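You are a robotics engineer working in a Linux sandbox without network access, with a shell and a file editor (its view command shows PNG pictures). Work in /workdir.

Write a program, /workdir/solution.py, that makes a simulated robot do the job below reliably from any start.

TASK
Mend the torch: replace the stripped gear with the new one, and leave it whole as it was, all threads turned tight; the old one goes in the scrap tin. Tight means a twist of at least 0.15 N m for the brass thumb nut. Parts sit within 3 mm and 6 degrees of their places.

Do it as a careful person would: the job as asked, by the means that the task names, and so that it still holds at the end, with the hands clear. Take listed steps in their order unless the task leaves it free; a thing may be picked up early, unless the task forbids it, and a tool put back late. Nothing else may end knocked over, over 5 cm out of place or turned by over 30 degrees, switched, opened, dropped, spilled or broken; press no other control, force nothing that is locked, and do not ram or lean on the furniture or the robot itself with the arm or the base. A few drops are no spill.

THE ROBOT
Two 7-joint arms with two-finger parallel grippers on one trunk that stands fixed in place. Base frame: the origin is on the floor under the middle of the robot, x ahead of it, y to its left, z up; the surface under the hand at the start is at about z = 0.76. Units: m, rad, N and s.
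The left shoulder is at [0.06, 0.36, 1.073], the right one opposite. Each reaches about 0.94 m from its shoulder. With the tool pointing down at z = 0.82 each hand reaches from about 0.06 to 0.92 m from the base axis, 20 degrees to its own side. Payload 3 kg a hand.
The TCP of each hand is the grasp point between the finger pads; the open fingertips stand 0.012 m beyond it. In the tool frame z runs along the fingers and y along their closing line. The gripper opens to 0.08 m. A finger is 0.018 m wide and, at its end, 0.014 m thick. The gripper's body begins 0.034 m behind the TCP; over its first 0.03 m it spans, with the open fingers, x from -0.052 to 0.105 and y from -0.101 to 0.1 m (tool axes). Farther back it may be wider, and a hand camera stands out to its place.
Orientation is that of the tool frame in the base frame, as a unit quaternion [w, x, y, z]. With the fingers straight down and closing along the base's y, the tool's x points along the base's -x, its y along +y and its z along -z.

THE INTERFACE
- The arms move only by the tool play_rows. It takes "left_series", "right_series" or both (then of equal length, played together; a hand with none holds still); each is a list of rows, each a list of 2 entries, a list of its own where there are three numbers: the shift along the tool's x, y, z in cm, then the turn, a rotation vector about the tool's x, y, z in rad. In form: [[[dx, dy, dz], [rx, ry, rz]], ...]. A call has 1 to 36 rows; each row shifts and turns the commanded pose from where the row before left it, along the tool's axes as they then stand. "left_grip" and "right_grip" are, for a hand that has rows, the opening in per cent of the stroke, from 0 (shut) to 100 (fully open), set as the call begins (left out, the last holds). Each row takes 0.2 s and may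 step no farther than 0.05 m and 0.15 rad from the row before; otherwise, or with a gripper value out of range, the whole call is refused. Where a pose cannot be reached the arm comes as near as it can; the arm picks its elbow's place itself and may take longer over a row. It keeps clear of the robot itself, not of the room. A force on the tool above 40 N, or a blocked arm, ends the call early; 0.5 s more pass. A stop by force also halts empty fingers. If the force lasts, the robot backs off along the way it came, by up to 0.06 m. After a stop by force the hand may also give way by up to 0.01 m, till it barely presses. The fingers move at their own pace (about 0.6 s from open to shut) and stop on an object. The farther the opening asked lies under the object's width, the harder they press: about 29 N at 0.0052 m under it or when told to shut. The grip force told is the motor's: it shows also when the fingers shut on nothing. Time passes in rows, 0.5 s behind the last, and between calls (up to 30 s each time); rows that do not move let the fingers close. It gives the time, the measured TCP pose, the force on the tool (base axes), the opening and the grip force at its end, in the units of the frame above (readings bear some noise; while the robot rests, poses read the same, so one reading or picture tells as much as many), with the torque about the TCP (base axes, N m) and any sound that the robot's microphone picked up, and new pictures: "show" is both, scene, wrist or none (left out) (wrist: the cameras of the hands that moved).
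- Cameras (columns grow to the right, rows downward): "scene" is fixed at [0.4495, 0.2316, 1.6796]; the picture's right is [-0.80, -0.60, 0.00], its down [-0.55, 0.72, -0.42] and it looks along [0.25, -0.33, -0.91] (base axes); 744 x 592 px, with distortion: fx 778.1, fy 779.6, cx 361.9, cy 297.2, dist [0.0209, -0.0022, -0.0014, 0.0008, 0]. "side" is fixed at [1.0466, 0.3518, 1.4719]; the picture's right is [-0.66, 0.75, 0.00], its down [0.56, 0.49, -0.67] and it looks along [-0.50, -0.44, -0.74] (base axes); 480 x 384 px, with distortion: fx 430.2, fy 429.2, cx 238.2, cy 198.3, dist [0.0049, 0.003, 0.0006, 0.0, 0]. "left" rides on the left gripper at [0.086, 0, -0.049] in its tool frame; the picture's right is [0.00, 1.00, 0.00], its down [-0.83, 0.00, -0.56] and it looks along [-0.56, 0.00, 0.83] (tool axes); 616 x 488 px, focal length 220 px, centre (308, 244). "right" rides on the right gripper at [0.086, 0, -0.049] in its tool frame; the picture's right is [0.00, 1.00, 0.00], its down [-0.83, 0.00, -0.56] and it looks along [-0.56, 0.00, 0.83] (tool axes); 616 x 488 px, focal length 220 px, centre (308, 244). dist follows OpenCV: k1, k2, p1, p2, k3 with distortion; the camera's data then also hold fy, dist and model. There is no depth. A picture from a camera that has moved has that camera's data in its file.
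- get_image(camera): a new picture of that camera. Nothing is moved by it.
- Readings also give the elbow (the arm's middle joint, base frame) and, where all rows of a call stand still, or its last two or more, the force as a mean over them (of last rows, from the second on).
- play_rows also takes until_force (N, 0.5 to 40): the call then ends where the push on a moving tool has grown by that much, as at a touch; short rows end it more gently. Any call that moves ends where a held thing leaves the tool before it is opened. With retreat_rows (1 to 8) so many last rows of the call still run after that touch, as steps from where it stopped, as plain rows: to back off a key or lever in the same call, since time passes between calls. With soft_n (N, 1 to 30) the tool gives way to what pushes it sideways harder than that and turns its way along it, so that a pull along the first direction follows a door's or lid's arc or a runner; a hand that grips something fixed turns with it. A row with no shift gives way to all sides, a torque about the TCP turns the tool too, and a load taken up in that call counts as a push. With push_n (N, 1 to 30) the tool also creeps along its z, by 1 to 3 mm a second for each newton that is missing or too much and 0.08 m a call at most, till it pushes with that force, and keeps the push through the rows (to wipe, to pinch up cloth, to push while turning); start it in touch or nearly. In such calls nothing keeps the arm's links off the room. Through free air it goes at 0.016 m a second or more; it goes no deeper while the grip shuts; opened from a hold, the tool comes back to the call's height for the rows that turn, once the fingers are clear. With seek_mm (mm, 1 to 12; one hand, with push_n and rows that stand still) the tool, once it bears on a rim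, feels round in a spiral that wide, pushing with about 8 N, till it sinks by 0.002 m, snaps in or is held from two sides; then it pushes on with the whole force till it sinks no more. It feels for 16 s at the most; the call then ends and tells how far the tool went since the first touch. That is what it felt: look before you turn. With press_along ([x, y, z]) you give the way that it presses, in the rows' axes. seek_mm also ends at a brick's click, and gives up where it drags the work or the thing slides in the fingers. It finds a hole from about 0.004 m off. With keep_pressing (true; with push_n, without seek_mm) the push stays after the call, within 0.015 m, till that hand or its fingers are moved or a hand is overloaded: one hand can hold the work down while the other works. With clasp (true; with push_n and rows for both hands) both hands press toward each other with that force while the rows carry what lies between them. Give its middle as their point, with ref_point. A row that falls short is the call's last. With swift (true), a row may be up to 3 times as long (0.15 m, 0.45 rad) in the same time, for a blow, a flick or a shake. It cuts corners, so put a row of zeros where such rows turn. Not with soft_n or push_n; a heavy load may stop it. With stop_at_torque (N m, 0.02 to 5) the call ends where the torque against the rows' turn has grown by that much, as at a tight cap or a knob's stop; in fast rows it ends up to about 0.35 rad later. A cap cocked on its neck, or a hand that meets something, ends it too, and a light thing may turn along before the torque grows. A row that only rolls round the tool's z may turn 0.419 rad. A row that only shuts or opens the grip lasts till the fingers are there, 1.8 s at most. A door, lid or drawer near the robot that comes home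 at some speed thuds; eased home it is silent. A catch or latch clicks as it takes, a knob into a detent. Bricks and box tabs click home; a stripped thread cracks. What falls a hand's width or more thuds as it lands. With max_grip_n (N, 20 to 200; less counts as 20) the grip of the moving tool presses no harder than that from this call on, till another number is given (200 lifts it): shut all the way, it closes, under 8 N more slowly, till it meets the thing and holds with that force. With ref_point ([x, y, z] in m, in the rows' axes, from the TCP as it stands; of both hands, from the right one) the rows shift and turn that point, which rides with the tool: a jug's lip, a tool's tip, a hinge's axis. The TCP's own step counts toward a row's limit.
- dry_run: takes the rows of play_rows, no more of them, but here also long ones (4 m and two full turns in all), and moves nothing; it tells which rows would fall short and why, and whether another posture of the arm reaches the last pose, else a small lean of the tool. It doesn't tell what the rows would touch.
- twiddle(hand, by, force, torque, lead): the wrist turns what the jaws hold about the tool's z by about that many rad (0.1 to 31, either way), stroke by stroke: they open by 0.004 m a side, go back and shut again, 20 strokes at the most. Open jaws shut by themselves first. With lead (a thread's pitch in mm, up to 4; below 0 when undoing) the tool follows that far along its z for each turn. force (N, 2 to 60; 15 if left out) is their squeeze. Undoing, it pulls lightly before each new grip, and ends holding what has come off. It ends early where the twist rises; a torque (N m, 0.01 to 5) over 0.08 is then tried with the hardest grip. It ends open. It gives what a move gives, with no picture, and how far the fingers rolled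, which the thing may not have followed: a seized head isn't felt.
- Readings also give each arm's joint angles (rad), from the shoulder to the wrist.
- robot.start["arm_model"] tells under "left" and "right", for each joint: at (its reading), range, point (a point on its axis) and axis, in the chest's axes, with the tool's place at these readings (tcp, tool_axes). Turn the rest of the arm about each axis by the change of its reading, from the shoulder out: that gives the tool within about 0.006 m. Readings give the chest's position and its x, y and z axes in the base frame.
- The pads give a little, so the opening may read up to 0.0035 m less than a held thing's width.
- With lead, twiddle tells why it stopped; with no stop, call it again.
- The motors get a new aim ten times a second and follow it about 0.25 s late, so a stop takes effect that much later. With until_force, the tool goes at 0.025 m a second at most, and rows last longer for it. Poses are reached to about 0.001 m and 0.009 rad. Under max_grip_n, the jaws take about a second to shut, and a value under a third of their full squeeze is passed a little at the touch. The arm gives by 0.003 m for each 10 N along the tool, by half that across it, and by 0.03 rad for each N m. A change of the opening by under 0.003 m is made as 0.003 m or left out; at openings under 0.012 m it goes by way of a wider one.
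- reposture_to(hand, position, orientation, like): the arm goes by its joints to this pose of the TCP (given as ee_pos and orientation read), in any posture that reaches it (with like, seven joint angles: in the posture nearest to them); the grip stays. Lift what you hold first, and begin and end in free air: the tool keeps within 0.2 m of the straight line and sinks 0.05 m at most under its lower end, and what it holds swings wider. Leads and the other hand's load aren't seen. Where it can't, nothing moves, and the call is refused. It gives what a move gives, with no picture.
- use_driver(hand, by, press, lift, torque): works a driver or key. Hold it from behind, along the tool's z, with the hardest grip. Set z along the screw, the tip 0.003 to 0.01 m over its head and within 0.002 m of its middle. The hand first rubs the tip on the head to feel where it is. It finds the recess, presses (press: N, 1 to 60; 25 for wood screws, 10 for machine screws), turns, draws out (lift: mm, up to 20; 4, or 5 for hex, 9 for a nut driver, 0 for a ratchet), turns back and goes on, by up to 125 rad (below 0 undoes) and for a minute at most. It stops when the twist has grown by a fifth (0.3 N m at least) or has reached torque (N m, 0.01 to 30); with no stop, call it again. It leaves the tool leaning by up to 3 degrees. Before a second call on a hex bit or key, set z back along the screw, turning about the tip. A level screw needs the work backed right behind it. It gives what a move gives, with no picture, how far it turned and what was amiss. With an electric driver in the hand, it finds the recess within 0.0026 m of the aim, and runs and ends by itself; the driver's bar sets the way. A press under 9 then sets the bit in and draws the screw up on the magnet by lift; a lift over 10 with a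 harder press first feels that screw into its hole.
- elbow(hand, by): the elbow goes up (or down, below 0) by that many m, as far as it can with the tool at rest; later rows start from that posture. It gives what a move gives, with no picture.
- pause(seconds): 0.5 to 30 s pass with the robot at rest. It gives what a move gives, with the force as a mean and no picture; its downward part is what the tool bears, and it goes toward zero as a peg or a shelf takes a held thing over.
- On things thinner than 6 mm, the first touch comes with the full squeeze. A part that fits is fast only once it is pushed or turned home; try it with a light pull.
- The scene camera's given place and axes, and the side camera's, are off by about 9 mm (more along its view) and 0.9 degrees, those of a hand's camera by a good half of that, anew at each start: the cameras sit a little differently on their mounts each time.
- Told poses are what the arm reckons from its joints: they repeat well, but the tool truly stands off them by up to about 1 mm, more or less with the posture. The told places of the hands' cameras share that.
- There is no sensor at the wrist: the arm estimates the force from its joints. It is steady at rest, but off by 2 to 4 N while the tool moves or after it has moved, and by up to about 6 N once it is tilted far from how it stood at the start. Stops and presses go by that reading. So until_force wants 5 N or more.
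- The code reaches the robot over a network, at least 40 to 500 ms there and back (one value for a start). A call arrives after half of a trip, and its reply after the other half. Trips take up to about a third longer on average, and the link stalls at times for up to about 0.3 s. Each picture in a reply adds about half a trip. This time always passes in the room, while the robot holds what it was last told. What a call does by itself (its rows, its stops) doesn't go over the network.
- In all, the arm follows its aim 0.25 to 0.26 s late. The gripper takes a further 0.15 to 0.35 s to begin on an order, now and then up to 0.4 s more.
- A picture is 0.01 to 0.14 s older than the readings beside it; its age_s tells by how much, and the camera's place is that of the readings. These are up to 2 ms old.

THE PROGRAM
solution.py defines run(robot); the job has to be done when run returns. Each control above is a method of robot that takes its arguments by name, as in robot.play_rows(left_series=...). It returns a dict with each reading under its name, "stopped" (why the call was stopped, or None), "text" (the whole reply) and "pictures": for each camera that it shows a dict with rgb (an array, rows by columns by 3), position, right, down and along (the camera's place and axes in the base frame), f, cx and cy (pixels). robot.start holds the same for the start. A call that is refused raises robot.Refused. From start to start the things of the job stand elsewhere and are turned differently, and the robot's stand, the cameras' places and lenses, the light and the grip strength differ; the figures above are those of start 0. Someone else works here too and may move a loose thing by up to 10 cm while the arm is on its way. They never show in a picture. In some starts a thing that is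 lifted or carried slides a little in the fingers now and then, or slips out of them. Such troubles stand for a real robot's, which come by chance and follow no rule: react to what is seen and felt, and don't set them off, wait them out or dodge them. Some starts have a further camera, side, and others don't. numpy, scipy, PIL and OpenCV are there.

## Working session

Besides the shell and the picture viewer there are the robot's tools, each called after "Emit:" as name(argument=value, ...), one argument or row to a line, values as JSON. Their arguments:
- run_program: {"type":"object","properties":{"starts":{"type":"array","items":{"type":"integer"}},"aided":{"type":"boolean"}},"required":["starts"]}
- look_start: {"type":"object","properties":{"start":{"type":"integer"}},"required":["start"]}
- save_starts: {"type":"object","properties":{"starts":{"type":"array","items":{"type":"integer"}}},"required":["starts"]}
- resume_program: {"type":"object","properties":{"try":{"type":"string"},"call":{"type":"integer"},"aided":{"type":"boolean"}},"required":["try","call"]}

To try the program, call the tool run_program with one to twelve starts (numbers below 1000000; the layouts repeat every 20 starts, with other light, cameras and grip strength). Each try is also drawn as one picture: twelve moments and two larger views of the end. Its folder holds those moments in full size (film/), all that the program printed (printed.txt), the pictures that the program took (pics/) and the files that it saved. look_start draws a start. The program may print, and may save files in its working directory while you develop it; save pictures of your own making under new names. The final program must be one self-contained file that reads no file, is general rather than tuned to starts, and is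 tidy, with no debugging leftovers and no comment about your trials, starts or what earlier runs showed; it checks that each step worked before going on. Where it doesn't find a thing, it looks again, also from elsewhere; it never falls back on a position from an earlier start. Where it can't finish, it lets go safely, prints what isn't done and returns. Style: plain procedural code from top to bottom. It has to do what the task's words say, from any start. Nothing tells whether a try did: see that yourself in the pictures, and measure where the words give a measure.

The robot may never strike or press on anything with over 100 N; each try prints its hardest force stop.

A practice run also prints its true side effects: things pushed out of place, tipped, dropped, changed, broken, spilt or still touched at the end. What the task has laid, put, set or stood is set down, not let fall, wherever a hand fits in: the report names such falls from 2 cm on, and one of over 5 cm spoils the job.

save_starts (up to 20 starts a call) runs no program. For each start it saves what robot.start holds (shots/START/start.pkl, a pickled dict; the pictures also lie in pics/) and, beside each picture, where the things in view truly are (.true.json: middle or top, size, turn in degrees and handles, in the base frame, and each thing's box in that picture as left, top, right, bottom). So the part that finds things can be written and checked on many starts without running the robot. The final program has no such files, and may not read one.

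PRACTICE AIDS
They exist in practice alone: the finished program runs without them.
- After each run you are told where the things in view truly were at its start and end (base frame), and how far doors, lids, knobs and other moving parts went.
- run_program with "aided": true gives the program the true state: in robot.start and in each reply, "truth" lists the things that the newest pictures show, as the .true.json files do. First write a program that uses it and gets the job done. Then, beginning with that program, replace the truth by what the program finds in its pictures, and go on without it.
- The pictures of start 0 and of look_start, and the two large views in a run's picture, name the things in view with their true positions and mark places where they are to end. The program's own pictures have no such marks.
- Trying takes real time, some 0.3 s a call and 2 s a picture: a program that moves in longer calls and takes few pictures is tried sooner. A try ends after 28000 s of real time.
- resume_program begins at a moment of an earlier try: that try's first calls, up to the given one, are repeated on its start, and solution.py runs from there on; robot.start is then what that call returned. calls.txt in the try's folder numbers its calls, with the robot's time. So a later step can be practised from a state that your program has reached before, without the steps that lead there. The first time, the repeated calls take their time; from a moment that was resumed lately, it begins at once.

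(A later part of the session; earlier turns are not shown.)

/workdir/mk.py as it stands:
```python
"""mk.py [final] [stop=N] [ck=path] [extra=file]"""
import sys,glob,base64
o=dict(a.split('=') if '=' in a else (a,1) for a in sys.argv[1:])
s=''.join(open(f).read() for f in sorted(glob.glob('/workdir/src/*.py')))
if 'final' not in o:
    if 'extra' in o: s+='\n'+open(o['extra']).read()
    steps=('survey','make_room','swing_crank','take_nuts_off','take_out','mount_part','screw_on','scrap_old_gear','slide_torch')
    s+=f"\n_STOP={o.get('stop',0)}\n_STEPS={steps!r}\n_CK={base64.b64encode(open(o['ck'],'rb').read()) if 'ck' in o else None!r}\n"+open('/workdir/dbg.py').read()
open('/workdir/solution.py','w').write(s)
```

```bash
cd /workdir && cat src/a_geom.py src/b_model.py src/c_vision.py src/d_find.py
```

```text
from itertools import product

import cv2
import numpy as np
from scipy.spatial.transform import Rotation

MM = 0.001
TABLE = 0.76
inv = np.linalg.inv


# ---------------------------------------------------------------- poses and solids

def frame(x=0.0, y=0.0, z=0.0, yaw=0.0):
    c, s = np.cos(yaw), np.sin(yaw)
    return np.array([[c, -s, 0, x], [s, c, 0, y], [0, 0, 1, z], [0, 0, 0, 1.0]])


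def twist(shift=(0, 0, 0), turn=(0, 0, 0)):
    pose = frame(*shift)
    pose[:3, :3] = Rotation.from_rotvec(turn).as_matrix()
    return pose


def untwist(pose):
    return np.r_[pose[:3, 3], Rotation.from_matrix(pose[:3, :3]).as_rotvec()]


def carry(pose, points):
    return np.asarray(points) @ pose[:3, :3].T + pose[:3, 3]


def yaw_of(pose):
    return np.arctan2(pose[1, 0], pose[0, 0])


def level(pose, height=TABLE):
    return frame(*pose[:2, 3], height, yaw_of(pose))


def wrap(angle):
    return (angle + np.pi) % (2 * np.pi) - np.pi


def unit(vectors):
    return vectors / (np.linalg.norm(vectors, axis=-1, keepdims=True) + 1e-12)


def box(colour, x0, x1, y0, y1, z0, z1, is_round=False):
    """A solid is (colour, is_round, map from the unit cube or cylinder). Measures are in mm."""
    low, high = np.array([x0, y0, z0]) * MM, np.array([x1, y1, z1]) * MM
    return colour, is_round, frame(*(low + high) / 2) @ np.diag([*(high - low) / 2, 1])


def rod(colour, x, y, radius, z0, z1):
    return box(colour, x - radius, x + radius, y - radius, y + radius, z0, z1, True)


def barrel(colour, x0, x1, y, z, radius):
    return placed(twist(turn=(0, np.pi / 2, 0)), [rod(colour, -z, y, radius, x0, x1)])[0]


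def placed(pose, solids):
    return [(colour, is_round, pose @ shape) for colour, is_round, shape in solids]


def cast(solids, eye, rays):
    """For each ray, the index of the first solid that it meets (-1: none) and how far along that is."""
    first, depth = np.full(len(rays), -1), np.full(len(rays), np.inf)
    with np.errstate(all="ignore"):
        for index, (_, is_round, shape) in enumerate(solids):
            back = inv(shape)
            start, way = carry(back, eye), back[:3, :3] @ rays.T
            one, other = (-1 - start[:, None]) / way, (1 - start[:, None]) / way
            near, far = np.minimum(one, other), np.maximum(one, other)
            if is_round:
                square = way[0] ** 2 + way[1] ** 2
                middle = -(start[:2] @ way[:2]) / square
                half = np.sqrt(middle ** 2 - (start[:2] @ start[:2] - 1) / square)
                near[0], far[0] = middle - half, middle + half
            near, far = near.max(0), far.min(0)
            hit = (near < far) & (near > 0) & (near < depth)
            first[hit], depth[hit] = index, near[hit]
    return first, depth


def outline(solid, eye, spacing):
    """Points and directions along a solid's edges, and along its two horizons if it is round."""
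    _, is_round, shape = solid
    size = 2 * np.linalg.norm(shape[:3, :3], axis=0)
    points, ways = [], []

    def line(through, axis):
        count = int(min(size[axis] / spacing, 40) + 0.5)
        along = np.eye(3)[axis]
        points.append(through + np.outer((2 * np.arange(count) + 1 - count) / max(count, 1), along))
        ways.append(np.tile(along, (count, 1)))

    if is_round:
        angle = np.linspace(0, 2 * np.pi, int(max(np.pi * size[0] / spacing, 12)), endpoint=False)
        for z in (1, -1)[:1 + int(size[2] > 0.3 * MM)]:
            points.append(np.c_[np.cos(angle), np.sin(angle), 0 * angle + z])
            ways.append(np.c_[-np.sin(angle), np.cos(angle), 0 * angle])
        x, y, _ = carry(inv(shape), eye)
        for side in (-1, 1):
            horizon = np.arctan2(y, x) + side * np.arccos(1 / max(np.hypot(x, y), 1))
            line([np.cos(horizon), np.sin(horizon), 0], 2)
    else:
        for axis in range(3):
            for corner in ((0, 1, 1), (0, 1, -1), (0, -1, 1), (0, -1, -1)):
                line(np.roll(corner, axis), axis)
    return carry(shape, np.vstack(points)), unit(np.vstack(ways) @ shape[:3, :3].T)


# ---------------------------------------------------------------- what the things look like

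COLOURS = {
    "wood": (140, 76, 42), "floor": (125, 110, 92), "paper": (205, 195, 182), "black": (20, 14, 12),
    "grey": (50, 43, 40), "yellow": (202, 148, 28), "red": (170, 27, 16), "tin": (135, 20, 14),
    "steel": (112, 100, 92), "white": (202, 192, 182), "green": (32, 72, 28), "blue": (31, 60, 130),
    "brass": (189, 136, 46), "knurl": (111, 60, 6), "orange": (215, 104, 30), "rust": (75, 14, 3),
    "brown": (115, 66, 33), "umber": (34, 11, 4),
}
STUDS = (-59.5, 79.5)
AXLE, PIN, DOWELS, KNOB = 26.5, -9.5, -23.5, 34.1


def gear_solids(face, teeth):
    return [rod(teeth, 0, 0, 18.4, 0, 6.7), rod(face, 0, 0, 18.4, 6.7, 6.8), rod(teeth, 0, 0, 6.8, 6.7, 17.8),
            rod(face, 0, 0, 6.8, 17.8, 17.9), rod("black", 0, 0, 2.1, 17.9, 18)]


NUT = [rod("knurl", 0, 0, 12.6, 0, 13.8), rod("brass", 0, 0, 12.6, 13.8, 13.9), rod("black", 0, 0, 3.3, 13.9, 14)]
SOLIDS = {
    "body": [box("black", -94, 92, -35.5, 35.5, 0.5, 10.8), box("yellow", -101, -93.8, -33.3, 33.3, 1, 53),
             barrel("yellow", -110.3, -101, 0, 31, 25.5), barrel("yellow", -135.2, -110.3, 0, 31, 30),
             barrel("black", -145.6, -135.2, 0, 31, 30.2), box("red", -126.1, -115.1, -6.6, 6.6, 58, 63.5),
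             box("green", -85.7, -47.7, -28, -13.8, 10, 13.9), barrel("green", -83.3, -45.3, 21.4, 17, 6.8),
             rod("white", -37.5, 0, 8.7, 12, 30), rod("black", -37.5, 0, 2, 30, 30.1),
             rod("steel", PIN, 0, 2, 12, 22.7), rod("black", AXLE, 0, 7, 10, 20), rod("steel", AXLE, 0, 2, 20, 29),
             *[rod("black", x, 0, 5.3, 10, 47.6) for x in STUDS], *[rod("steel", x, 0, 3, 47.6, 63.1) for x in STUDS],
             *[rod("black", DOWELS, y, 3.9, 10, 30.6) for y in (-25.8, 25.8)],
             *[rod("steel", DOWELS, y, 2.5, 30.6, 36.4) for y in (-25.8, 25.8)]],
    "cover": [box("yellow", -92.4, 92.4, -36, 36, 0, 38.8), box("yellow", -17, 17, -7, 7, 38.8, 51.4),
              rod("yellow", AXLE, 0, 9.3, 38.8, 52.6), *[rod("black", x, 0, 4, 38.8, 38.9) for x in STUDS]],
    "crank": [rod("grey", 0, 0, 9.6, 52.6, 70.9), box("grey", 0, 39.9, -4.6, 4.6, 62, 69.7),
              rod("red", KNOB, 0, 6.6, 69.7, 84.8)],
    "bridge": [box("blue", -19, 19, -31.9, 31.9, 0, 2.4), box("blue", -10.7, 10.7, -5, 5, 2.4, 15),
               *[rod("black", 0, y, 3, 2.4, 2.5) for y in (-25.8, 25.8)]],
    "head nut": NUT,
    "tail nut": NUT,
    "new gear": gear_solids("orange", "rust"),
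    "old gear": gear_solids("brown", "umber"),
    "tin": [box("tin", -42, 42, -34, 34, 1, 2), *[box("tin", x - 1, x + 1, -34, 34, 2, 21) for x in (-41, 41)],
            *[box("tin", -42, 42, y - 1, y + 1, 2, 21) for y in (-33, 33)]],
    "leaflet": placed(twist(turn=(0, 0.295, 0)), [box("paper", 0, 3, -210, 210, 0, 303)]),
    "table": [box("wood", 0, 900, -1500, 0, -25, 0)],
}

# Edges of a finger in the tool frame, y counted from its pad: two ends (mm), sign of the step in brightness, points.
FINGER_EDGES = [
    (7.19, 8.81, 10.94, 6.10, -0.46, 11.60, 1, 8),
    (8.80, 9.29, 6.32, 8.87, 9.38, -6.29, -1, 14),
    (8.47, 7.92, -5.87, -9.90, 7.89, -5.89, -1, 10),
    (-8.73, 7.80, -5.44, -9.30, -0.21, -5.02, -1, 8),
    (-8.87, -0.05, -1.69, -6.93, 0.31, 2.67, -1, 6),
    (8.55, 14.27, 13.21, 9.04, 14.38, -0.48, 0, 12),
    (8.63, 12.62, -0.61, 10.55, 22.94, -18.97, 0, 20),
    (10.67, 25.08, -21.48, 11.01, 24.92, -31.88, 0, 12),
    (-8.84, 7.75, -5.72, -10.13, 15.78, -19.31, 0, 16),
    (-9.98, 11.56, -22.91, -10.33, 11.57, -27.99, 0, 6),
]


# ---------------------------------------------------------------- fitting a model's edges to pictures

FOCAL, CENTRE = 220.4, np.array([307.5, 243.5])
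OPPONENT = np.array([[0.3, 0.3, 0.3], [1, -1, 0], [0, 1, -1]], np.float32)
LENS = frame(0.086, 0, -0.0486) @ twist(turn=(0, -0.5972, 0)) @ frame(yaw=np.pi / 2)

where = {}
mount = {"left": LENS, "right": LENS}


def pixels(camera, points):
    seen = carry(inv(camera), points)
    return CENTRE + FOCAL * seen[..., :2] / np.maximum(seen[..., 2:], MM)


def rays_through(camera, spots):
    return np.c_[(spots - CENTRE) / FOCAL, np.ones(len(spots))] @ camera[:3, :3].T


def sample(image, spots):
    spots = spots.astype(np.float32)
    return cv2.remap(image, spots[..., 0], spots[..., 1], cv2.INTER_CUBIC, borderMode=cv2.BORDER_REPLICATE)


def make_view(hand, rgb, tool, opening):
    image = cv2.GaussianBlur(rgb.astype(np.float32), (0, 0), 0.6) @ OPPONENT.T
    return {"hand": hand, "rgb": rgb, "image": image, "tool": tool, "opening": opening}


def camera_of(view):
    return view["tool"] @ mount[view["hand"]]


def finger_solids(opening):
    half = opening / MM / 2
    finger = [box(None, -9.5, 9.5, half, half + 14.5, -6, 12.3), box(None, -11, 11, half + 7, half + 20, -34, -4),
              box(None, -11, 11, half + 7, half + 26, -34, -12)]
    return finger + placed(frame(yaw=np.pi), finger)


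def scenery(view, poses):
    """The solids of the given things and of the hand that took the view, and the owner of each."""
    solids = placed(view["tool"], finger_solids(view["opening"]) + [box(None, -34, 34, -102, 102, -100, -33)])
    owners = ["hand"] * len(solids)
    for name, pose in poses.items():
        solids += placed(pose, SOLIDS[name])
        owners += [name] * len(SOLIDS[name])
    return solids, np.array(owners)


def across(camera, points, ways):
    spots = pixels(camera, points)
    along = unit(pixels(camera, points + ways * 0.1 * MM) - spots)
    return spots, np.c_[along[:, 1], -along[:, 0]]


def visible_edges(view, names, poses):
    """Edge points of the named things that part two colours in this view, with the colour step across each."""
    camera = camera_of(view)
    eye = camera[:3, 3]
    solids, owners = scenery(view, poses)
    spacing = max(4 * np.linalg.norm(poses[names[0]][:3, 3] - eye) / FOCAL, 1.5 * MM)
    pieces = {index: outline(solids[index], eye, spacing) for index in np.flatnonzero(np.isin(owners, names))}
    source = np.concatenate([np.full(len(piece[0]), index) for index, piece in pieces.items()])
    points, ways = (np.vstack(column) for column in zip(*pieces.values()))
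    spots, normals = across(camera, points, ways)
    probes = spots + np.array([-2.0, -0.5, 0.5, 2.0])[:, None, None] * normals
    first = cast(solids, eye, rays_through(camera, probes.reshape(-1, 2)))[0].reshape(4, -1)
    palette = np.array([COLOURS.get(solid[0], (np.nan,) * 3) for solid in solids] + [COLOURS["floor"]]) @ OPPONENT.T
    colour = palette[first]
    step = colour[2] - colour[1]
    keep = (colour[0] == colour[1]).all(1) & (colour[2] == colour[3]).all(1) & (np.linalg.norm(step, axis=1) > 35)
    keep &= (first[1:3] == source).any(0) & (cast(solids, eye, points - eye)[1] > 0.99)
    keep &= (abs(spots - CENTRE) < CENTRE - 4).all(1)
    return points[keep], normals[keep], step[keep], source[keep]


def find_edges(image, spots, normals, steps, reach):
    """How far along its normal each expected colour step lies, and how clear it is (0: not there)."""
    stride = 0.5 if reach < 8 else 1.0
    offsets = np.arange(-reach - 2 * stride, reach + 2.1 * stride, stride)
    profile = sample(image, spots[:, None] + normals[:, None] * offsets[:, None])
    slope, offsets = (profile[:, 2:] - profile[:, :-2]) / (2 * stride), offsets[2:-2]
    size = np.linalg.norm(steps, axis=1)[:, None]
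    strength = np.linalg.norm(slope, axis=2)
    match = np.where(size > 0, np.einsum("nsc,nc->ns", slope, unit(steps)), strength)
    before, peak, after = match[:, :-2], match[:, 1:-1], match[:, 2:]
    clarity = np.minimum(peak / np.maximum(0.25 * size, 20), 1) * (peak / (strength[:, 1:-1] + 1e-6)) ** 2
    clarity *= (peak >= before) & (peak > after) & (clarity > 0.2)
    best = np.arange(len(spots)), np.argmax(clarity * np.exp(-0.5 * (offsets / reach) ** 2), axis=1)
    fine = (after - before)[best] / np.maximum((2 * peak - before - after)[best], 1e-6)
    return offsets[best[1]] + np.clip(fine, -1, 1) * stride / 2, clarity[best]


def adjust(pose, prior, slack, sightings, scale):
    """The pose that best lays the sighted edge points on their edges and stays within slack of the prior."""
    def misses(trial):
        return np.concatenate([((pixels(camera, carry(trial, points)) - found) * normals).sum(1)
                               for camera, points, found, normals, _ in sightings])

    clarity = np.concatenate([sighting[4] for sighting in sightings])
    for _ in range(4):
        miss = misses(pose)
        slopes = np.array([misses(pose @ twist(*nudge.reshape(2, 3))) - miss for nudge in np.eye(6) * 1e-5]) / 1e-5
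        weight = clarity / (1 + (miss / scale) ** 2) / max(1, scale) ** 2
        hold = 1 / np.asarray(slack) ** 2
        change = np.linalg.solve((slopes * weight) @ slopes.T + np.diag(hold),
                                 -(slopes * weight) @ miss - hold * untwist(inv(prior) @ pose))
        pose = pose @ twist(change[:3], change[3:])
    return pose, np.mean((abs(misses(pose)) < 1.5) & (clarity > 0))


def fit(views, names, guess, slack, reaches=(24, 12, 6, 3, 2)):
    """Fits things that move as one; guess is the pose of the first. Gives its pose and the share of edges found."""
    riders = {name: inv(where[names[0]]) @ where[name] for name in names[1:]}
    pose, share = guess, 0.0
    for reach in reaches:
        poses = {**where, names[0]: pose, **{name: pose @ offset for name, offset in riders.items()}}
        sightings = []
        for view in views:
            points, normals, steps, _ = visible_edges(view, names, poses)
            if len(points) >= 10:
                spots = pixels(camera_of(view), points)
                offsets, clarity = find_edges(view["image"], spots, normals, steps, reach)
                found = spots + normals * offsets[:, None]
                sightings.append((camera_of(view), carry(inv(pose), points), found, normals, clarity))
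        if not sightings:
            return guess, 0.0
        pose, share = adjust(pose, guess, slack, sightings, reach / 3)
    return pose, share


# ---------------------------------------------------------------- calibration and search

def finger_edges(opening):
    """Points on the edges of both fingers in the tool frame, with the direction and colour step of each."""
    points, ways, steps = [], [], []
    for *ends, sign, count in FINGER_EDGES:
        start, end = np.reshape(ends, (2, 3)) * MM + [0, opening / 2, 0]
        for side in (-1, 1):
            points.append(np.linspace(start, end, count + 2)[1:-1] * [1, side, 1])
            ways.append(np.tile(unit(end - start) * [1, side, 1], (count, 1)))
            steps.append(np.tile(np.array([90.0, 20, 12]) * -side * sign, (count, 1)))
    return np.vstack(points), np.vstack(ways), np.vstack(steps)


def likely_lenses(views):
    """Of many places where the camera might sit on the hand, those that put the fingers on the strongest edges."""
    shifts = (np.array(list(np.ndindex(25, 25, 17))) - [12, 12, 8]) * [0.0015, 0.0015, 0.003] @ LENS[:3, :3].T
    score = 0
    for view in views:
        points, ways, steps = finger_edges(view["opening"])
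        spots, aside = pixels(LENS, points - shifts[:, None]), 2.5 * across(LENS, points, ways)[1]
        brightness = cv2.GaussianBlur(view["image"][..., 0], (0, 0), 1.2)
        change = sample(brightness, spots + aside) - sample(brightness, spots - aside)
        score += np.clip(np.where(steps[:, 0], change * np.sign(steps[:, 0]), abs(change) / 2), -40, 40).sum(1)
    return [frame(*shifts[index]) @ LENS for index in np.argsort(-score)[:12]]


def calibrate(hand, views):
    """Finds how the camera really sits on the hand from where the fingers show. Gives the share of edges found."""
    def settle(lens):
        for reach in (5, 3, 3, 2, 2):
            sightings = []
            for view in views:
                points, ways, steps = finger_edges(view["opening"])
                spots, normals = across(lens, points, ways)
                offsets, clarity = find_edges(view["image"], spots, normals, steps, reach)
                sightings.append((np.eye(4), points, spots + normals * offsets[:, None], normals, clarity))
            seen, share = adjust(inv(lens), inv(LENS), [0.01] * 3 + [0.012] * 3, sightings, reach / 4)
            lens = inv(seen)
        return lens, share

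    mount[hand], share = max(map(settle, likely_lenses(views)), key=lambda result: result[1])
    return share


CELL = 0.004
GRID = np.stack(np.meshgrid(np.arange(0.4, 1.15, CELL), np.arange(-0.7, 0.8, CELL), indexing="ij"), axis=-1)


def from_above(views, height, hidden_by):
    """A picture of the plane at a height over the table, made up of the nearest views, and which cells it shows."""
    points = np.dstack([GRID, np.full(GRID.shape[:2], TABLE + height)])
    picture, nearest = np.zeros(points.shape, np.float32), np.full(GRID.shape[:2], 0.6)
    for view in views:
        camera = camera_of(view)
        spots, rays = pixels(camera, points), points - camera[:3, 3]
        distance = np.linalg.norm(rays, axis=2)
        seen = (abs(spots - CENTRE) < CENTRE).all(2) & (distance < nearest)
        seen[seen] = cast(scenery(view, hidden_by)[0], camera[:3, 3], rays[seen])[1] > 1
        picture[seen] = sample(cv2.GaussianBlur(view["rgb"], (0, 0), 1), spots)[seen]
        nearest[seen] = distance[seen]
    return picture, nearest < 0.6


def border(before, after):
    """The longest straight border from one kind of cell to the other down the rows: its row at each column."""
    before, after = (cv2.erode(np.uint8(kind), np.ones((3, 1))) > 0 for kind in (before, after))
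    rows, columns = np.nonzero(before[:-6] & after[6:])
    best, line = 40, None
    for slope in np.linspace(-0.3, 0.3, 121):
        offset = rows - slope * columns + 200
        votes = np.convolve(np.bincount(np.int32(offset + 0.5), minlength=3), np.ones(3), "same")
        if votes.max() > best:
            on_line = abs(offset - votes.argmax()) < 3
            best, line = votes.max(), np.polyfit(columns[on_line], rows[on_line] + 3, 1)
    return None if line is None else np.polyval(line, np.arange(before.shape[1]))


def find_furniture(views):
    """Finds the table's near left corner and the leaflet that stands behind the work."""
    picture, seen = from_above(views, 0, {})
    brightness = picture.sum(2) + 1
    redness, yellowness = np.moveaxis(-np.diff(picture, axis=2), 2, 0) / brightness
    wood = seen & (redness > 0.14) & (yellowness < 0.24)
    pale = seen & (redness < 0.125) & (yellowness < 0.14) & (brightness > 150)
    (x0, y0), ys = GRID[0, 0], GRID[0, :, 1]
    front, end, foot = border(pale, wood), border(wood.T, pale.T), border(wood, pale)
    if front is not None:
        left = ys[-1] if end is None else y0 + CELL * end[int(np.clip(front.mean() + 20, 0, len(end) - 1))]
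        where["table"] = frame(x0 + CELL * np.interp(left, ys, front), left, TABLE, np.arctan(front[0] - front[1]))
    if foot is not None:
        seeds = [frame(x0 + CELL * row, y, TABLE, np.arctan(foot[0] - foot[1])) for row, y in zip(foot[::12], ys[::12])]
        fits = [fit(views, ["leaflet"], seed, [0.01, 0.05, MM, MM, 0.02, 0.03], (16, 8, 4)) for seed in seeds]
        pose, share = max(fits, key=lambda result: result[1])
        if share > 0.5:
            where["leaflet"] = pose


# How to search for a thing: the colour, height and width of its main patch, and how many turns of 30 degrees to try.
LOOKS = {"body": ("yellow", 0.04, 0.06, 12), "cover": ("yellow", 0.035, 0.06, 12), "tin": ("tin", 0.012, 0.06, 6),
         "bridge": ("blue", 0.004, 0.035, 6), "new gear": ("orange", 0.008, 0.028, 0),
         "old gear": ("umber", 0.006, 0.036, 0), "head nut": ("yellow", 0.012, 0.02, 0),
         "tail nut": ("yellow", 0.012, 0.02, 0)}


def resting(name):
    """How far a thing on the table may be from a fair guess, in shift and turn."""
    return [0.03, 0.03, 0.0015, 0.006, 0.006, 0.5 if LOOKS[name][3] else 0.001]


def search(views, names):
    """Looks for things that move as one anywhere on the table. Gives the first one's pose and the share found."""
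    colour, height, width, turns = LOOKS[names[0]]
    picture, seen = from_above(views, height, {name: pose for name, pose in where.items() if name not in names})
    x, y, _ = np.moveaxis(carry(inv(where["table"]), np.dstack([GRID, 0 * seen])), 2, 0)
    seen = np.float32(seen & (x > 0.004) & (x < 0.45) & (y < -0.004))
    tint = picture @ OPPONENT.T @ unit(OPPONENT @ np.subtract(COLOURS[colour], COLOURS["wood"]))
    middle, around = (cv2.blur(tint * seen, (size, size)) / (cv2.blur(seen, (size, size)) + 0.1)
                      for size in (int(width / CELL), int(3 * width / CELL)))
    contrast = (middle - around) * seen
    best = np.eye(4), 0.0
    for _ in range(8):
        if contrast.max() < 5 or best[1] > 0.8:
            break
        spot = GRID[np.unravel_index(contrast.argmax(), contrast.shape)]
        contrast[np.linalg.norm(GRID - spot, axis=2) < width] = 0
        view = min(views, key=lambda view: np.linalg.norm(camera_of(view)[:3, 3] - [*spot, TABLE]))
        for yaw in np.arange(max(turns, 1)) * np.pi / 6:
            pose, _ = fit([view], names, frame(*spot, TABLE, yaw), resting(names[0]), (20, 12, 6) if turns else (6, 4))
            result = fit([view], names, level(pose), resting(names[0]), (4, 2))
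            best = max(best, result, key=lambda result: result[1])
    return best
```

```bash
cd /workdir && cat src/e_plan.py src/f_move.py
```

```text
# ---------------------------------------------------------------- room and reach

DOWN = np.diag([-1.0, 1, -1, 1])
SIDE = {"left": 1, "right": -1}
AMPLE, SCANT = 0.01, 0.003
SHAPES = {name: np.array([solid[2] for solid in solids]) for name, solids in SOLIDS.items()}
HAND = np.array([solid[2] for solid in finger_solids(0.032) + [
    box(None, -52, 35, -102, 102, -130, -34), box(None, 30, 106, -30, 30, -110, -34),
    box(None, -58, 58, -58, 58, -330, -130)]])

# Where each part sits in the torch.
SEATS = {"body": frame(), "old gear": frame(PIN * MM, 0, 0.012), "new gear": frame(PIN * MM, 0, 0.012),
         "bridge": frame(DOWELS * MM, 0, 0.031), "cover": frame(0, 0, 0.012), "crank": frame(AXLE * MM, 0, 0.012),
         "head nut": frame(STUDS[0] * MM, 0, 0.051), "tail nut": frame(STUDS[1] * MM, 0, 0.051)}
NUTS = ("head nut", "tail nut")
ROUND = NUTS + ("old gear", "new gear")

# How each part is gripped, in mm: the TCP's x and z in the part, the opening to come with, the opening once shut.
GRIPS = {"head nut": (0, 17.5, 32, 23.5), "tail nut": (0, 17.5, 32, 23.5), "old gear": (0, 22, 24, 12.3),
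         "new gear": (0, 22, 24, 12.3), "bridge": (0, 19.5, 22, 9.5), "cover": (-4, 54.5, 28, 13.5),
         "crank": (0, 69, 32, 19.2)}
LEANS = (0, 0.3, -0.3, -0.5, -0.7)
TURNS = np.arange(24) * np.pi / 12
SWING = 1.65

torch = [name for name in SEATS if name != "new gear"]


def with_riders(name):
    return ["cover", "crank"] if name == "cover" else [name]


def group(name):
    """The things that now move as one with the named thing, the leading one first."""
    return list(torch) if name in torch else with_riders(name)


def relocate(names, pose):
    change = pose @ inv(where[names[0]])
    for name in names:
        where[name] = change @ where[name]


def bulk(names):
    return np.concatenate([where[name] @ SHAPES[name] for name in names])


def obstacles(ignored=()):
    names = [name for name in where if name not in (*ignored, "table")]
    return bulk(names) if names else frame(z=-10)[None]


def gap(ones, others):
    """A lower bound on the distance between two sets of boxes; below 0 where they may overlap."""
    def apart(ones, others):
        half = np.linalg.norm(ones[:, :3, :3], axis=1)
        local = abs(inv(ones)[:, None, :3] @ others[None])
        return ((local[..., 3] - 1 - local[..., :3].sum(3)) * half[:, None]).max(2)

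    return np.maximum(apart(ones, others), apart(others, ones).T).min()


def shoulder(hand):
    return np.array([0.06, 0.36 * SIDE[hand], 1.073])


def middle_heading(hand, pose):
    x, y, _ = pose[:3, 3] - shoulder(hand)
    return np.arctan2(y, x) - 0.8 * SIDE[hand]


def heading(hand, pose):
    """The hand's yaw, counted on from the middle of its wrist's range."""
    middle = middle_heading(hand, pose)
    return middle + wrap(yaw_of(pose @ DOWN) - middle)


def spare_reach(hand, pose):
    wrist, axis = carry(pose, [0, 0, -0.2104]) - shoulder(hand), pose[:3, 2]
    wrist -= 0.088 * unit(wrist - (wrist @ axis) * axis)
    return min(0.714 - np.linalg.norm(wrist), 0.1 * (2.85 - abs(heading(hand, pose) - middle_heading(hand, pose))))


def room(hand, pose, blocks):
    """How far a pose of the hand is from touching something or from being out of reach."""
    spare = spare_reach(hand, pose)
    return spare if spare < 0 else min(spare, gap(pose @ HAND, blocks))


def grip_on(name, pose, turn=0.0, lean=0.0):
    """The hand's pose for gripping a part that stands at pose."""
    x, z = np.array(GRIPS[name][:2]) * MM
    tips = frame(*carry(pose, [x, 0, z - 0.012 + 0.006 * abs(lean)]), yaw_of(pose) + turn)
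    return tips @ twist(turn=(0, -lean, 0)) @ frame(z=0.012) @ DOWN


def best_grip(hand, name, pose, lean=0.0, either_way=False, ignored=()):
    """The room that the best grip on a loose part at pose leaves, and the hand's turn against the part for it."""
    blocks = obstacles([*with_riders(name), *ignored])
    turns = TURNS if name in ROUND else TURNS[::12] if either_way else TURNS[:1]

    def merit(turn):
        grip = grip_on(name, pose, turn, lean)
        return min(room(hand, grip, blocks), 2 * AMPLE) - 0.0002 * abs(heading(hand, grip) + 0.8 * SIDE[hand]), turn

    return max(map(merit, turns))


def on_table(shapes):
    """How far the boxes stay from the table's front edge and left end, and before the line of the leaflet's foot."""
    local = inv(where["table"]) @ shapes
    low, high = (local[:, :2, 3] + side * abs(local[:, :2, :3]).sum(2) for side in (-1, 1))
    depth = (inv(where["table"]) @ where["leaflet"])[0, 3] if "leaflet" in where else 0.25
    return min(low[:, 0].min(), -high[:, 1].max(), depth + 0.01 - high[:, 0].max())


def work_poses(body):
    """Poses that the left hand has to take at a torch that lies at body."""
    poses = [grip_on(name, body @ SEATS[name]) for name in ("new gear", "bridge", "cover")]
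    poses += [grip_on("crank", body @ SEATS["crank"], turn) for turn in np.linspace(0, SWING, 5)]
    return poses + [grip_on(nut, body @ SEATS[nut], yaw - yaw_of(body)) for nut in NUTS for yaw in (-1.1, 0, 1.1)]


def best_torch_place():
    """The nearest place for the torch that gives the left hand room and reach for the work."""
    blocks, shapes = obstacles(torch + ["new gear"]), bulk(["body"])

    def merit(shift):
        moved = frame(*shift) @ shapes
        rooms = np.minimum([room("left", pose, blocks) for pose in work_poses(frame(*shift) @ where["body"])], 0.014)
        worst = min(rooms[:8].min(), rooms[9::3].min(), gap(moved, blocks), on_table(moved) + 0.025)
        return worst + 0.3 * rooms.mean() - 0.05 * np.hypot(*shift) - 0.002 * shift.any()

    shifts = [np.array(cell) * 0.007 - 0.042 for cell in np.ndindex(13, 13)]
    return frame(*max((shift.round(4) for shift in shifts if np.hypot(*shift) < 0.046), key=merit)) @ where["body"]


def shortfall(spare):
    """The detour that it is worth to get ample room instead."""
    return 6000 * (AMPLE - spare) ** 2


def free_spot(hand, name, near, turn=0.0, lean=0.0, kept_free=()):
    """A place on the table where a hand with this grip can set a part down and the left hand take it upright.
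    Gives the room there and the part's pose."""
    blocks = obstacles(with_riders(name))
    taken = np.concatenate([blocks, *kept_free])
    shapes = inv(where[name]) @ bulk(with_riders(name))
    spots = [carry(where["table"], [x, y, 0]) for x in np.arange(0.03, 0.28, 0.015) for y in np.arange(-0.03, -0.9, -0.02)]

    def distance(spot):
        stretch = np.linalg.norm((spot - shoulder("left"))[:2])
        return np.linalg.norm(spot[:2] - near[:2, 3]) + 0.7 * max(stretch - 0.7, 0)

    checks = [lambda pose: min(spare_reach(hand, grip_on(name, pose, turn, lean)), on_table(pose @ shapes) - 0.01),
              lambda pose: gap(pose @ shapes, taken) - 0.005,
              lambda pose: room(hand, grip_on(name, pose, turn, lean), blocks),
              lambda pose: AMPLE if (hand, turn, lean) == ("left", 0, 0) else best_grip("left", name, pose)[0]]
    least, best = np.inf, None
    for spot in sorted(spots, key=distance):
        for yaw in TURNS[::2]:
            pose, spare = frame(*spot, yaw), AMPLE
            cost = distance(spot) + 0.02 * abs(wrap(yaw - yaw_of(where[name])))
            for check in checks:
                if cost + shortfall(spare) < least:
                    spare = min(spare, check(pose))
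            if cost + shortfall(spare) < least:
                least, best = cost + shortfall(spare), (spare, pose)
    return best


# ---------------------------------------------------------------- moving and looking

STILL = [[0, 0, 0], [0, 0, 0]]
# Ways round an obstacle: how much higher, how much nearer to the robot, and what part of the turn is made by halfway.
DETOURS = sorted(product(np.arange(0, 0.2, 0.012), (0, 0.04, 0.08), (0.5, 0, 1)), key=lambda way: way[0] + way[1])
RESTS = {hand: frame(0.45, 0.45 * side, 1.03) @ DOWN for hand, side in SIDE.items()}

state = {}
tool = {}
held = {"left": {}, "right": {}}
lens_offsets = {"left": [], "right": []}


class Stuck(Exception):
    pass


def set_tool(hand, pose):
    tool[hand] = pose
    where.update({name: pose @ offset for name, offset in held[hand].items()})


def note(reply):
    state["reply"] = reply
    for hand in SIDE:
        w, x, y, z = reply[hand + "_orientation"]
        set_tool(hand, twist(reply[hand + "_ee_pos"], Rotation.from_quat([x, y, z, w]).as_rotvec()))


def width(hand):
    return state["reply"][hand + "_grip_width"]


def play(hand, rows, opening=None, **options):
    """Plays rows for one hand and tells why they were stopped, or None."""
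    if opening is not None:
        options[hand + "_grip"] = opening / 0.08 * 100
    for first in range(0, len(rows), 36):
        note(state["robot"].play_rows(**{hand + "_series": rows[first:first + 36]}, **options))
        if state["reply"]["stopped"]:
            break
    return state["reply"]["stopped"]


def set_fingers(hand, opening, **options):
    play(hand, [STILL], opening, **options)


def look(hand):
    play(hand, [STILL], show="wrist")
    picture = state["reply"]["pictures"][hand]
    axes = np.transpose([picture[axis] for axis in ("right", "down", "along")])
    camera = twist(picture["position"], Rotation.from_matrix(axes).as_rotvec())
    lens_offsets[hand].append(untwist(inv(tool[hand] @ LENS) @ camera))
    set_tool(hand, camera @ inv(LENS @ twist(*np.mean(lens_offsets[hand], axis=0).reshape(2, 3))))
    return make_view(hand, picture["rgb"], tool[hand], width(hand))


def raised(pose, height):
    return frame(z=height) @ pose


def between(hand, start, end, step):
    """Poses along the straight way from start to end, without start, turning within the wrist's range."""
    start, end = (np.r_[pose[:3, 3], heading(hand, pose), untwist(inv(level(pose @ DOWN)) @ pose @ DOWN)[3:]]
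                  for pose in (start, end))
    count = int(max(np.linalg.norm((end - start)[:3]) / step, np.linalg.norm((end - start)[3:]) / 0.13)) + 1
    return [frame(*way[:4]) @ twist(turn=way[4:]) @ DOWN for way in np.linspace(start, end, count + 1)[1:]]


def route(hand, targets, step):
    poses = [tool[hand]]
    for target in targets:
        poses += between(hand, poses[-1], target, step)
    return poses


def move(hand, *targets, step=0.02, **options):
    poses = route(hand, targets, step)
    changes = [untwist(inv(one) @ other) for one, other in zip(poses, poses[1:])]
    return play(hand, [[list(change[:3] * 100), list(change[3:])] for change in changes], **options)


def feel(hand, target, force=7):
    """Moves slowly, and only until the hand touches something."""
    return move(hand, target, step=0.004, until_force=force)


def roll(hand, angle, rate=0.4, **options):
    """Turns the hand about its own axis, counterclockwise as seen from above."""
    count = int(abs(angle) / rate) + 1
    return play(hand, [[[0, 0, 0], [0, 0, -angle / count]]] * count, **options)


def travel(hand, target, **options):
    """Goes up, over and down to target, as low as leaves the hand and its load clear. The other hand makes way."""
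    other = "right" if hand == "left" else "left"
    if target is not RESTS[hand] and np.linalg.norm((tool[other] - RESTS[other])[:3, 3]) > 0.03:
        travel(other, RESTS[other])
    blocks = obstacles(held[hand])
    moving = np.concatenate([HAND] + [offset @ SHAPES[name] for name, offset in held[hand].items()])
    best = -np.inf, None
    for rise, back, part in DETOURS:
        top = max(tool[hand][2, 3], target[2, 3]) + rise
        first, last = (raised(pose, top - pose[2, 3]) for pose in (tool[hand], target))
        way = [first] + between(hand, first, last, 0.02)
        middle = way[round(part * (len(way) - 1))].copy()
        middle[:3, 3] = (first + last)[:3, 3] / 2 - [back, 0, 0]
        cruise = between(hand, first, middle, 0.02) + between(hand, middle, last, 0.02)
        clearance = min(min(gap(pose @ moving, blocks), spare_reach(hand, pose) + 0.012) for pose in cruise)
        best = max(best, (clearance - 0.02 * (rise + back), [first, middle, last]), key=lambda option: option[0])
        if best[0] > 0.007:
            break
    return move(hand, *best[1], target, step=0.02 if held[hand] else 0.03, **options)
```

```bash
cd /workdir && cat src/g_handle.py src/h_steps.py src/i_run.py
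```

```text
# ---------------------------------------------------------------- finding, taking and setting down

HOVER = 0.05
SURE = 0.6


def overlook(hand, y, ahead=0.0, **options):
    """A picture from high over the table's front edge."""
    edge = carry(where["table"], [0, y - where["table"][1, 3], 0])[0] if "table" in where else 0.5
    travel(hand, frame(edge + ahead, y, 1.0) @ DOWN, **options)
    return look(hand)


def survey():
    """Calibrates the hands' cameras and finds the table, the leaflet, the torch, the tin and the new gear."""
    where.update({name: frame(z=-10) @ SEATS[name] for name in torch})
    find_furniture([overlook("left", 0.3)])
    for ahead, aside in ((0.01, 0), (0.05, 0.06), (-0.04, -0.06)):
        views, calibrated = [], True
        for hand, ys in (("right", (-0.3, -0.16, -0.02)), ("left", (0.06, 0.22, 0.38))):
            views += [overlook(hand, y + aside, ahead, opening=opening) for y, opening in zip(ys, (0.075, 0.05, 0.03))]
            calibrated &= calibrate(hand, views[-3:]) > 0.75
        find_furniture(views)
        missing = ["body", "tin", "new gear"]
        for name in list(missing) if "table" in where else []:
            pose, share = search(views, group(name))
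            if share > SURE:
                where.setdefault(name, pose)
                relocate(group(name), pose)
                missing.remove(name)
        if calibrated and not missing and "leaflet" in where:
            return
    if missing or not calibrated:
        raise Stuck("not seen: " + ", ".join(missing or ["the fingers"]))


def find(hand, name):
    """Sees where a thing on the table now is, from elsewhere if need be. Tells whether it was where it was thought."""
    names = group(name)
    before = where[names[0]]
    views = [look(hand)]
    pose, share = fit(views, names, level(before), resting(names[0]))
    stayed = share > SURE and np.linalg.norm((pose - before)[:2, 3]) < 0.012
    if share <= SURE:
        pose, share = search(views, names)
    for aside, ahead in ((0, 0.03), (0.1, 0), (-0.1, 0), (0, 0.07)):
        if share <= SURE:
            views.append(overlook(hand, before[1, 3] + aside, ahead))
            pose, share = search(views[-1:], names)
    if share <= SURE:
        raise Stuck(f"the {names[0]} is nowhere to be seen")
    if name == "bridge" and name not in torch and abs(wrap(yaw_of(pose) - yaw_of(before))) > np.pi / 2:
        pose = pose @ frame(yaw=np.pi)
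    relocate(names, pose)
    return stayed


def shut_on(hand, name):
    """Shuts the fingers and tells whether they have stopped on the part."""
    set_fingers(hand, 0, max_grip_n=20 if name in ("old gear", "new gear") else 50)
    return abs(width(hand) - GRIPS[name][3] * MM) < 0.0025


def release(hand, name):
    set_fingers(hand, GRIPS[name][2] * MM)
    held[hand] = {}
    move(hand, raised(tool[hand], HOVER), step=0.012)


def grasp(hand, name, turn=0.0, lean=0.0):
    """Comes over a part, looks at it once more and grips it. Tells whether that worked."""
    travel(hand, raised(grip_on(name, where[name], turn, lean), HOVER), opening=GRIPS[name][2] * MM)
    if not find(hand, name):
        return False
    grip = grip_on(name, where[name], turn, lean)
    move(hand, raised(grip, 0.03), step=0.008)
    feel(hand, grip)
    if np.linalg.norm((tool[hand] - grip)[:3, 3]) < 0.003 and shut_on(hand, name):
        return True
    release(hand, name)
    return False


def hold(hand, names):
    held[hand] = {name: inv(tool[hand]) @ where[name] for name in names}


def still_held(hand, view):
    """Sees how the load sits in the fingers. If it has slipped out, finds it again and tells False."""
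    names = list(held[hand])
    name = names[0]
    if view["opening"] < 0.6 * GRIPS[name][3] * MM:
        held[hand] = {}
        relocate(names, level(where[name]))
        set_fingers(hand, GRIPS[name][2] * MM)
        find(hand, name)
        return False
    slack = [0.002, 0.001, 0.002, 0.01, 0.05, 0.001 if name in ROUND else 0.02]
    pose, share = fit([view], [name], where[name], slack, (12, 6, 3, 2))
    if share > SURE:
        relocate(names, pose)
        hold(hand, names)
    return True


def lift(hand, name):
    """Lifts the gripped part straight off the table or out of the torch. Tells whether it has come along."""
    names = with_riders(name)
    height = STATIONS[name][0][0] * MM if name in torch else 0.02
    torch[:] = [part for part in torch if part not in names]
    hold(hand, names)
    move(hand, raised(tool[hand], height), step=0.005)
    return still_held(hand, look(hand))


def set_down(hand, name, goal):
    """Carries the load to goal and sets it down. Tells whether it stayed in the fingers till then."""
    travel(hand, raised(goal @ inv(held[hand][name]), 0.03))
    if not still_held(hand, look(hand)):
        return False
    feel(hand, raised(goal @ inv(held[hand][name]), -0.002))
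    release(hand, name)
    return True


def park(name, near, kept_free=()):
    spare, spot = free_spot("left", name, near, kept_free=kept_free)
    if spare < -0.005:
        raise Stuck(f"there is no room on the table for the {name}")
    set_down("left", name, spot)


def ways_to_grip(name):
    """Ways to grip a loose part as (room, turn, hand, lean), the plainest first."""
    ways = [(*best_grip(hand, name, where[name], lean, True), hand, lean) for hand in SIDE for lean in LEANS]
    return sorted(ways, key=lambda way: 0.005 * abs(way[3]) + 0.001 * (way[2] == "right") - min(way[0], 0.005))


def bring_near(name, near, kept_free=()):
    """Moves a loose part, with either hand, to where the left hand can take it upright."""
    for spare, turn, hand, lean in ways_to_grip(name):
        if spare > 0:
            spare, spot = free_spot(hand, name, near, turn, lean, kept_free)
            if spare > SCANT:
                return grasp(hand, name, turn, lean) and lift(hand, name) and set_down(hand, name, spot)
    raise Stuck(f"the {name} lies where no hand can get at it")


def pick(name):
    """Takes a part into the left hand, upright and the way round in which it goes into the torch."""
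    for _ in range(6):
        spare, turn = (AMPLE, 0) if name in torch else best_grip("left", name, where[name])
        where[name] = where[name] @ frame(yaw=turn)
        if spare < SCANT:
            bring_near(name, where[name])
        elif grasp("left", name) and lift("left", name):
            return
    raise Stuck(f"the {name} could not be picked up")


# ---------------------------------------------------------------- work at the torch

# Stops on a part's way in, in mm: height over its seat, and shift toward the tail that keeps it off the head's flange.
STATIONS = {"old gear": [(60, 0)], "new gear": [(60, 0), (20, 0)], "bridge": [(42, 0), (14, 0)],
            "cover": [(65, 2.5), (34, 2.5), (20, 0)], "head nut": [(30, 0), (11, 0)], "tail nut": [(30, 0), (11, 0)]}
THREAD, PITCH = 0.0062, 0.001
TIGHT = 0.25


def follow_torch(view):
    """Follows small shifts of the torch while the hand works at it."""
    pose, share = fit([view], torch, where["body"], [0.003, 0.003, 0.001, 0.004, 0.004, 0.03], (12, 6, 3, 2))
    if share > SURE:
        relocate(torch, pose)


def seen_in_torch(name, view, turn=0.1):
    """Where a part is seen against its seat, as shift and turn, or None."""
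    slack = [0.003, 0.003, 0.003, 0.05, 0.05, 0.001 if name in ROUND else turn]
    pose, share = fit([view], [name], where[name], slack, (12, 6, 3, 2))
    return untwist(inv(where["body"] @ SEATS[name]) @ pose) if share > SURE else None


def slide_torch(goal):
    """Slides the whole torch over the table by its head nut."""
    for _ in range(4):
        if np.linalg.norm((goal - where["body"])[:2, 3]) < 0.006:
            return
        if grasp("left", "head nut", -yaw_of(where["head nut"])):
            move("left", frame(*(goal - where["body"])[:2, 3]) @ tool["left"], step=0.004)
            relocate(torch, frame(*(goal - where["body"])[:2, 3]) @ where["body"])
            release("left", "head nut")
            find("left", "body")


def make_room():
    """Brings the new gear and the torch to where the left hand can work. Gives the shift that takes the torch back."""
    goal = best_torch_place()
    shift = (goal - where["body"])[:3, 3]
    future = frame(*shift) @ bulk(torch)
    for _ in range(4):
        in_the_way = shift.any() and gap(bulk(["new gear"]), future) < 0.02
        if not in_the_way and best_grip("left", "new gear", where["new gear"])[0] > SCANT:
            break
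        bring_near("new gear", where["new gear"], [future])
    slide_torch(goal)
    return frame(*-shift)


def swing_crank(goal):
    """Turns the crank by its hub until it stands at the angle goal against the torch."""
    for _ in range(5):
        angle = wrap(yaw_of(where["crank"]) - yaw_of(where["body"]))
        if abs(angle - goal) < (0.2 if goal else 0.04):
            return
        if grasp("left", "crank"):
            roll("left", goal - angle, 0.08)
            where["crank"] = where["crank"] @ frame(yaw=goal - angle)
            release("left", "crank")
            view = look("left")
            follow_torch(view)
            seen = seen_in_torch("crank", view, 0.5)
            if seen is not None:
                where["crank"] = where["body"] @ SEATS["crank"] @ frame(yaw=seen[5])
    raise Stuck("the crank would not turn")


def stroke_limits(nut):
    """The least and greatest heading between which the left hand can turn freely over a nut."""
    seat, blocks = where["body"] @ SEATS[nut], obstacles(torch + [nut])
    yaws = middle_heading("left", seat) + np.arange(-2.3, 2.31, 0.1)
    rooms = np.array([room("left", grip_on(nut, seat, yaw - yaw_of(seat)), blocks) for yaw in yaws])
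    changes = np.flatnonzero(np.diff(np.r_[0, rooms > SCANT, 0]))
    first, after = max(changes.reshape(-1, 2), key=lambda run: run[1] - run[0], default=(0, 0))
    if after - first < 4:
        raise Stuck(f"there is no room to turn the {nut}")
    return yaws[first], yaws[after - 1]


def nut_seat(nut, yaw, rise):
    return SEATS[nut] @ frame(z=rise, yaw=yaw - yaw_of(where["body"]))


def regrip(nut, yaw, rise):
    """Opens round a nut that stands rise over its seat, turns back to yaw, finds its middle and grips it again."""
    set_fingers("left", GRIPS[nut][2] * MM)
    roll("left", yaw - heading("left", tool["left"]))
    where[nut] = where["body"] @ nut_seat(nut, yaw, rise)
    view = look("left")
    follow_torch(view)
    seen_in_torch(nut, view)
    move("left", grip_on(nut, where[nut]), step=0.004)
    if not shut_on("left", nut):
        raise Stuck(f"the {nut} is not between the fingers")


def turn_nut(angle, rate=0.4, **options):
    """Gives the turns made and why the stroke was stopped."""
    start = heading("left", tool["left"])
    stopped = roll("left", angle, rate, **options)
    return abs(heading("left", tool["left"]) - start) / (2 * np.pi), stopped


def comes_off(nut):
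    """Lifts the gripped nut a little and sees whether the torch stays on the table."""
    grip = tool["left"]
    move("left", raised(grip, 0.005), step=0.002)
    rest = [name for name in torch if name != nut]
    pose, _ = fit([look("left")], rest, where["body"], [0.003, 0.003, 0.005, 0.03, 0.03, 0.03], (12, 6, 3, 2))
    if ((pose - where["body"]) @ SEATS[nut])[2, 3] < 0.002:
        return True
    move("left", grip, step=0.002)
    return False


def unscrew(nut):
    """Undoes a nut stroke by stroke and lifts it off. Tells whether it is in the hand."""
    for _ in range(4):
        low, high = stroke_limits(nut)
        if grasp("left", nut, low - yaw_of(where[nut])):
            break
    else:
        raise Stuck(f"the {nut} could not be gripped")
    turns = turn_nut(min(high - low, 0.5), 0.08, push_n=10)[0]
    while turns < 12:
        turns += turn_nut(high - heading("left", tool["left"]))[0]
        if turns > THREAD / PITCH + 0.3 and comes_off(nut):
            where[nut] = where["body"] @ nut_seat(nut, high, THREAD + 0.005)
            return lift("left", nut)
        low, high = stroke_limits(nut)
        regrip(nut, low, min(turns * PITCH, THREAD))
    raise Stuck(f"the {nut} would not come off")


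def insert(name, seat):
    """Lowers the held part to seat, a pose in the torch, looking on the way. Tells whether it got there."""
    def aim(height, shift=0):
        return where["body"] @ frame(shift * MM, 0, height * MM) @ seat @ inv(held["left"][name])

    for _ in range(4):
        travel("left", aim(*STATIONS[name][0]))
        if not find("left", "body"):
            continue
        for station in STATIONS[name]:
            feel("left", aim(*station))
            view = look("left")
            follow_torch(view)
            if not still_held("left", view):
                return False
        feel("left", aim(*STATIONS[name][-1]))
        feel("left", aim(-2.5))
        if (where[name] - where["body"] @ seat)[2, 3] < 0.002:
            return True
        move("left", raised(tool["left"], (aim(*STATIONS[name][0]) - tool["left"])[2, 3]), step=0.005)
    raise Stuck(f"the {name} would not go in")


def mount_part(name):
    """Puts a part from the table into its place in the torch, and sees that it sits there."""
    for _ in range(4):
        pick(name)
        if insert(name, SEATS[name]):
            torch.extend(held["left"])
            release("left", name)
            view = look("left")
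            follow_torch(view)
            seen = seen_in_torch(name, view)
            if seen is not None and np.linalg.norm(seen[:3]) < 0.0025 and np.linalg.norm(seen[3:5]) < 0.07:
                return relocate(with_riders(name), where["body"] @ SEATS[name])
    raise Stuck(f"the {name} does not sit in its place")


def tighten(nut, turns):
    """Turns the gripped nut, which is about so many turns from home, until it holds against the twist twice."""
    stops = 0
    while turns > -3:
        low, high = stroke_limits(nut)
        stroke = heading("left", tool["left"]) - low
        if turns > 1.1:
            made, stopped = turn_nut(-min(stroke, (turns - 1) * 2 * np.pi), push_n=10, stop_at_torque=TIGHT)
        else:
            made, stopped = turn_nut(-min(stroke, 1.6), 0.06, push_n=10, stop_at_torque=TIGHT)
        turns -= made
        stops = stops + 1 if stopped else 0
        if stops == 2:
            return release("left", nut)
        regrip(nut, high, max(turns, 0) * PITCH)
    raise Stuck(f"the {nut} would not come tight")


def screw_on(nut):
    for _ in range(4):
        pick(nut)
        if insert(nut, nut_seat(nut, stroke_limits(nut)[1], THREAD)):
            torch.append(nut)
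            held["left"] = {}
            return tighten(nut, THREAD / PITCH)
    raise Stuck(f"the {nut} could not be put on")


def in_tin():
    x, y, _ = (inv(where["tin"]) @ where["old gear"])[:3, 3]
    return abs(x) < 0.035 and abs(y) < 0.028


def tin_goal(hand, turn, lean):
    """The room that a hand with this grip has in the tin, and the old gear's pose there."""
    middle = where["tin"][:2, 3]
    goal = frame(*middle + 0.006 * unit(shoulder(hand)[:2] - middle), TABLE + 0.002)
    spare, yaw = best_grip(hand, "old gear", goal, lean, ignored=["tin"])
    return spare, goal @ frame(yaw=yaw - turn)


def scrap_old_gear():
    for _ in range(6):
        ways = [(min(spare, tin_goal(hand, turn, lean)[0], 0.008) - 0.005 * abs(lean), turn, hand, lean)
                for spare, turn, hand, lean in ways_to_grip("old gear")]
        spare, turn, hand, lean = max(ways, key=lambda way: way[0])
        if spare < -0.01:
            bring_near("old gear", where["tin"])
        elif grasp(hand, "old gear", turn, lean) and lift(hand, "old gear"):
            for _ in range(3):
                spare, goal = tin_goal(hand, turn, lean)
                if spare < -0.01:
                    goal = free_spot(hand, "old gear", where["old gear"], turn, lean)[1]
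                    break
                travel(hand, raised(goal @ inv(held[hand]["old gear"]), HOVER))
                if find(hand, "tin"):
                    goal = tin_goal(hand, turn, lean)[1]
                    break
            if set_down(hand, "old gear", goal):
                find(hand, "old gear")
        if in_tin():
            return
    raise Stuck("the old gear is not in the tin")


# ---------------------------------------------------------------- the job

def room_needed(name):
    """The space that the hand will need at the torch and at the other parts while this one lies on the table."""
    poses = work_poses(where["body"])[:2]
    for part in {"new gear", "bridge"} - {name, *torch}:
        poses.append(grip_on(part, where[part], best_grip("left", part, where[part])[1]))
    return [pose @ HAND for pose in poses]


def later_spots():
    """The space that the cover, the bridge and the old gear will take up on the table."""
    now, parts = dict(where), list(torch)
    for nut in NUTS:
        relocate([nut], frame(z=-10))
    for name, near in (("cover", "body"), ("bridge", "body"), ("old gear", "tin")):
        relocate(with_riders(name), free_spot("left", name, where[near], kept_free=room_needed(name))[1])
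        torch.remove(name)
    taken = bulk(["cover", "crank", "bridge", "old gear"])
    where.update(now)
    torch[:] = parts
    return taken


def take_nuts_off():
    taken = later_spots()
    for nut in NUTS:
        if unscrew(nut):
            park(nut, where[nut], [taken])


def take_out(name, near):
    pick(name)
    park(name, near, room_needed(name))


def let_go():
    for hand in SIDE:
        if held[hand]:
            name = next(iter(held[hand]))
            set_down(hand, name, free_spot(hand, name, where[name])[1])
        set_fingers(hand, max(width(hand) + 0.008, 0.024))
        travel(hand, RESTS[hand])


def run(robot):
    state["robot"] = robot
    note(robot.start)
    try:
        survey()
        way_back = make_room()
        swing_crank(SWING)
        take_nuts_off()
        take_out("cover", where["body"])
        take_out("bridge", where["body"])
        take_out("old gear", where["tin"])
        mount_part("new gear")
        mount_part("bridge")
        mount_part("cover")
        screw_on("tail nut")
        screw_on("head nut")
        swing_crank(0)
        scrap_old_gear()
        slide_torch(way_back @ where["body"])
        print("Done.")
    except (Stuck, robot.Refused) as trouble:
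        print("Not done:", trouble)
    let_go()
```

```bash
cd /workdir && python3 mk.py && python3 -c "import ast;ast.parse(open('solution.py').read())"
```

```text
(no output)
```

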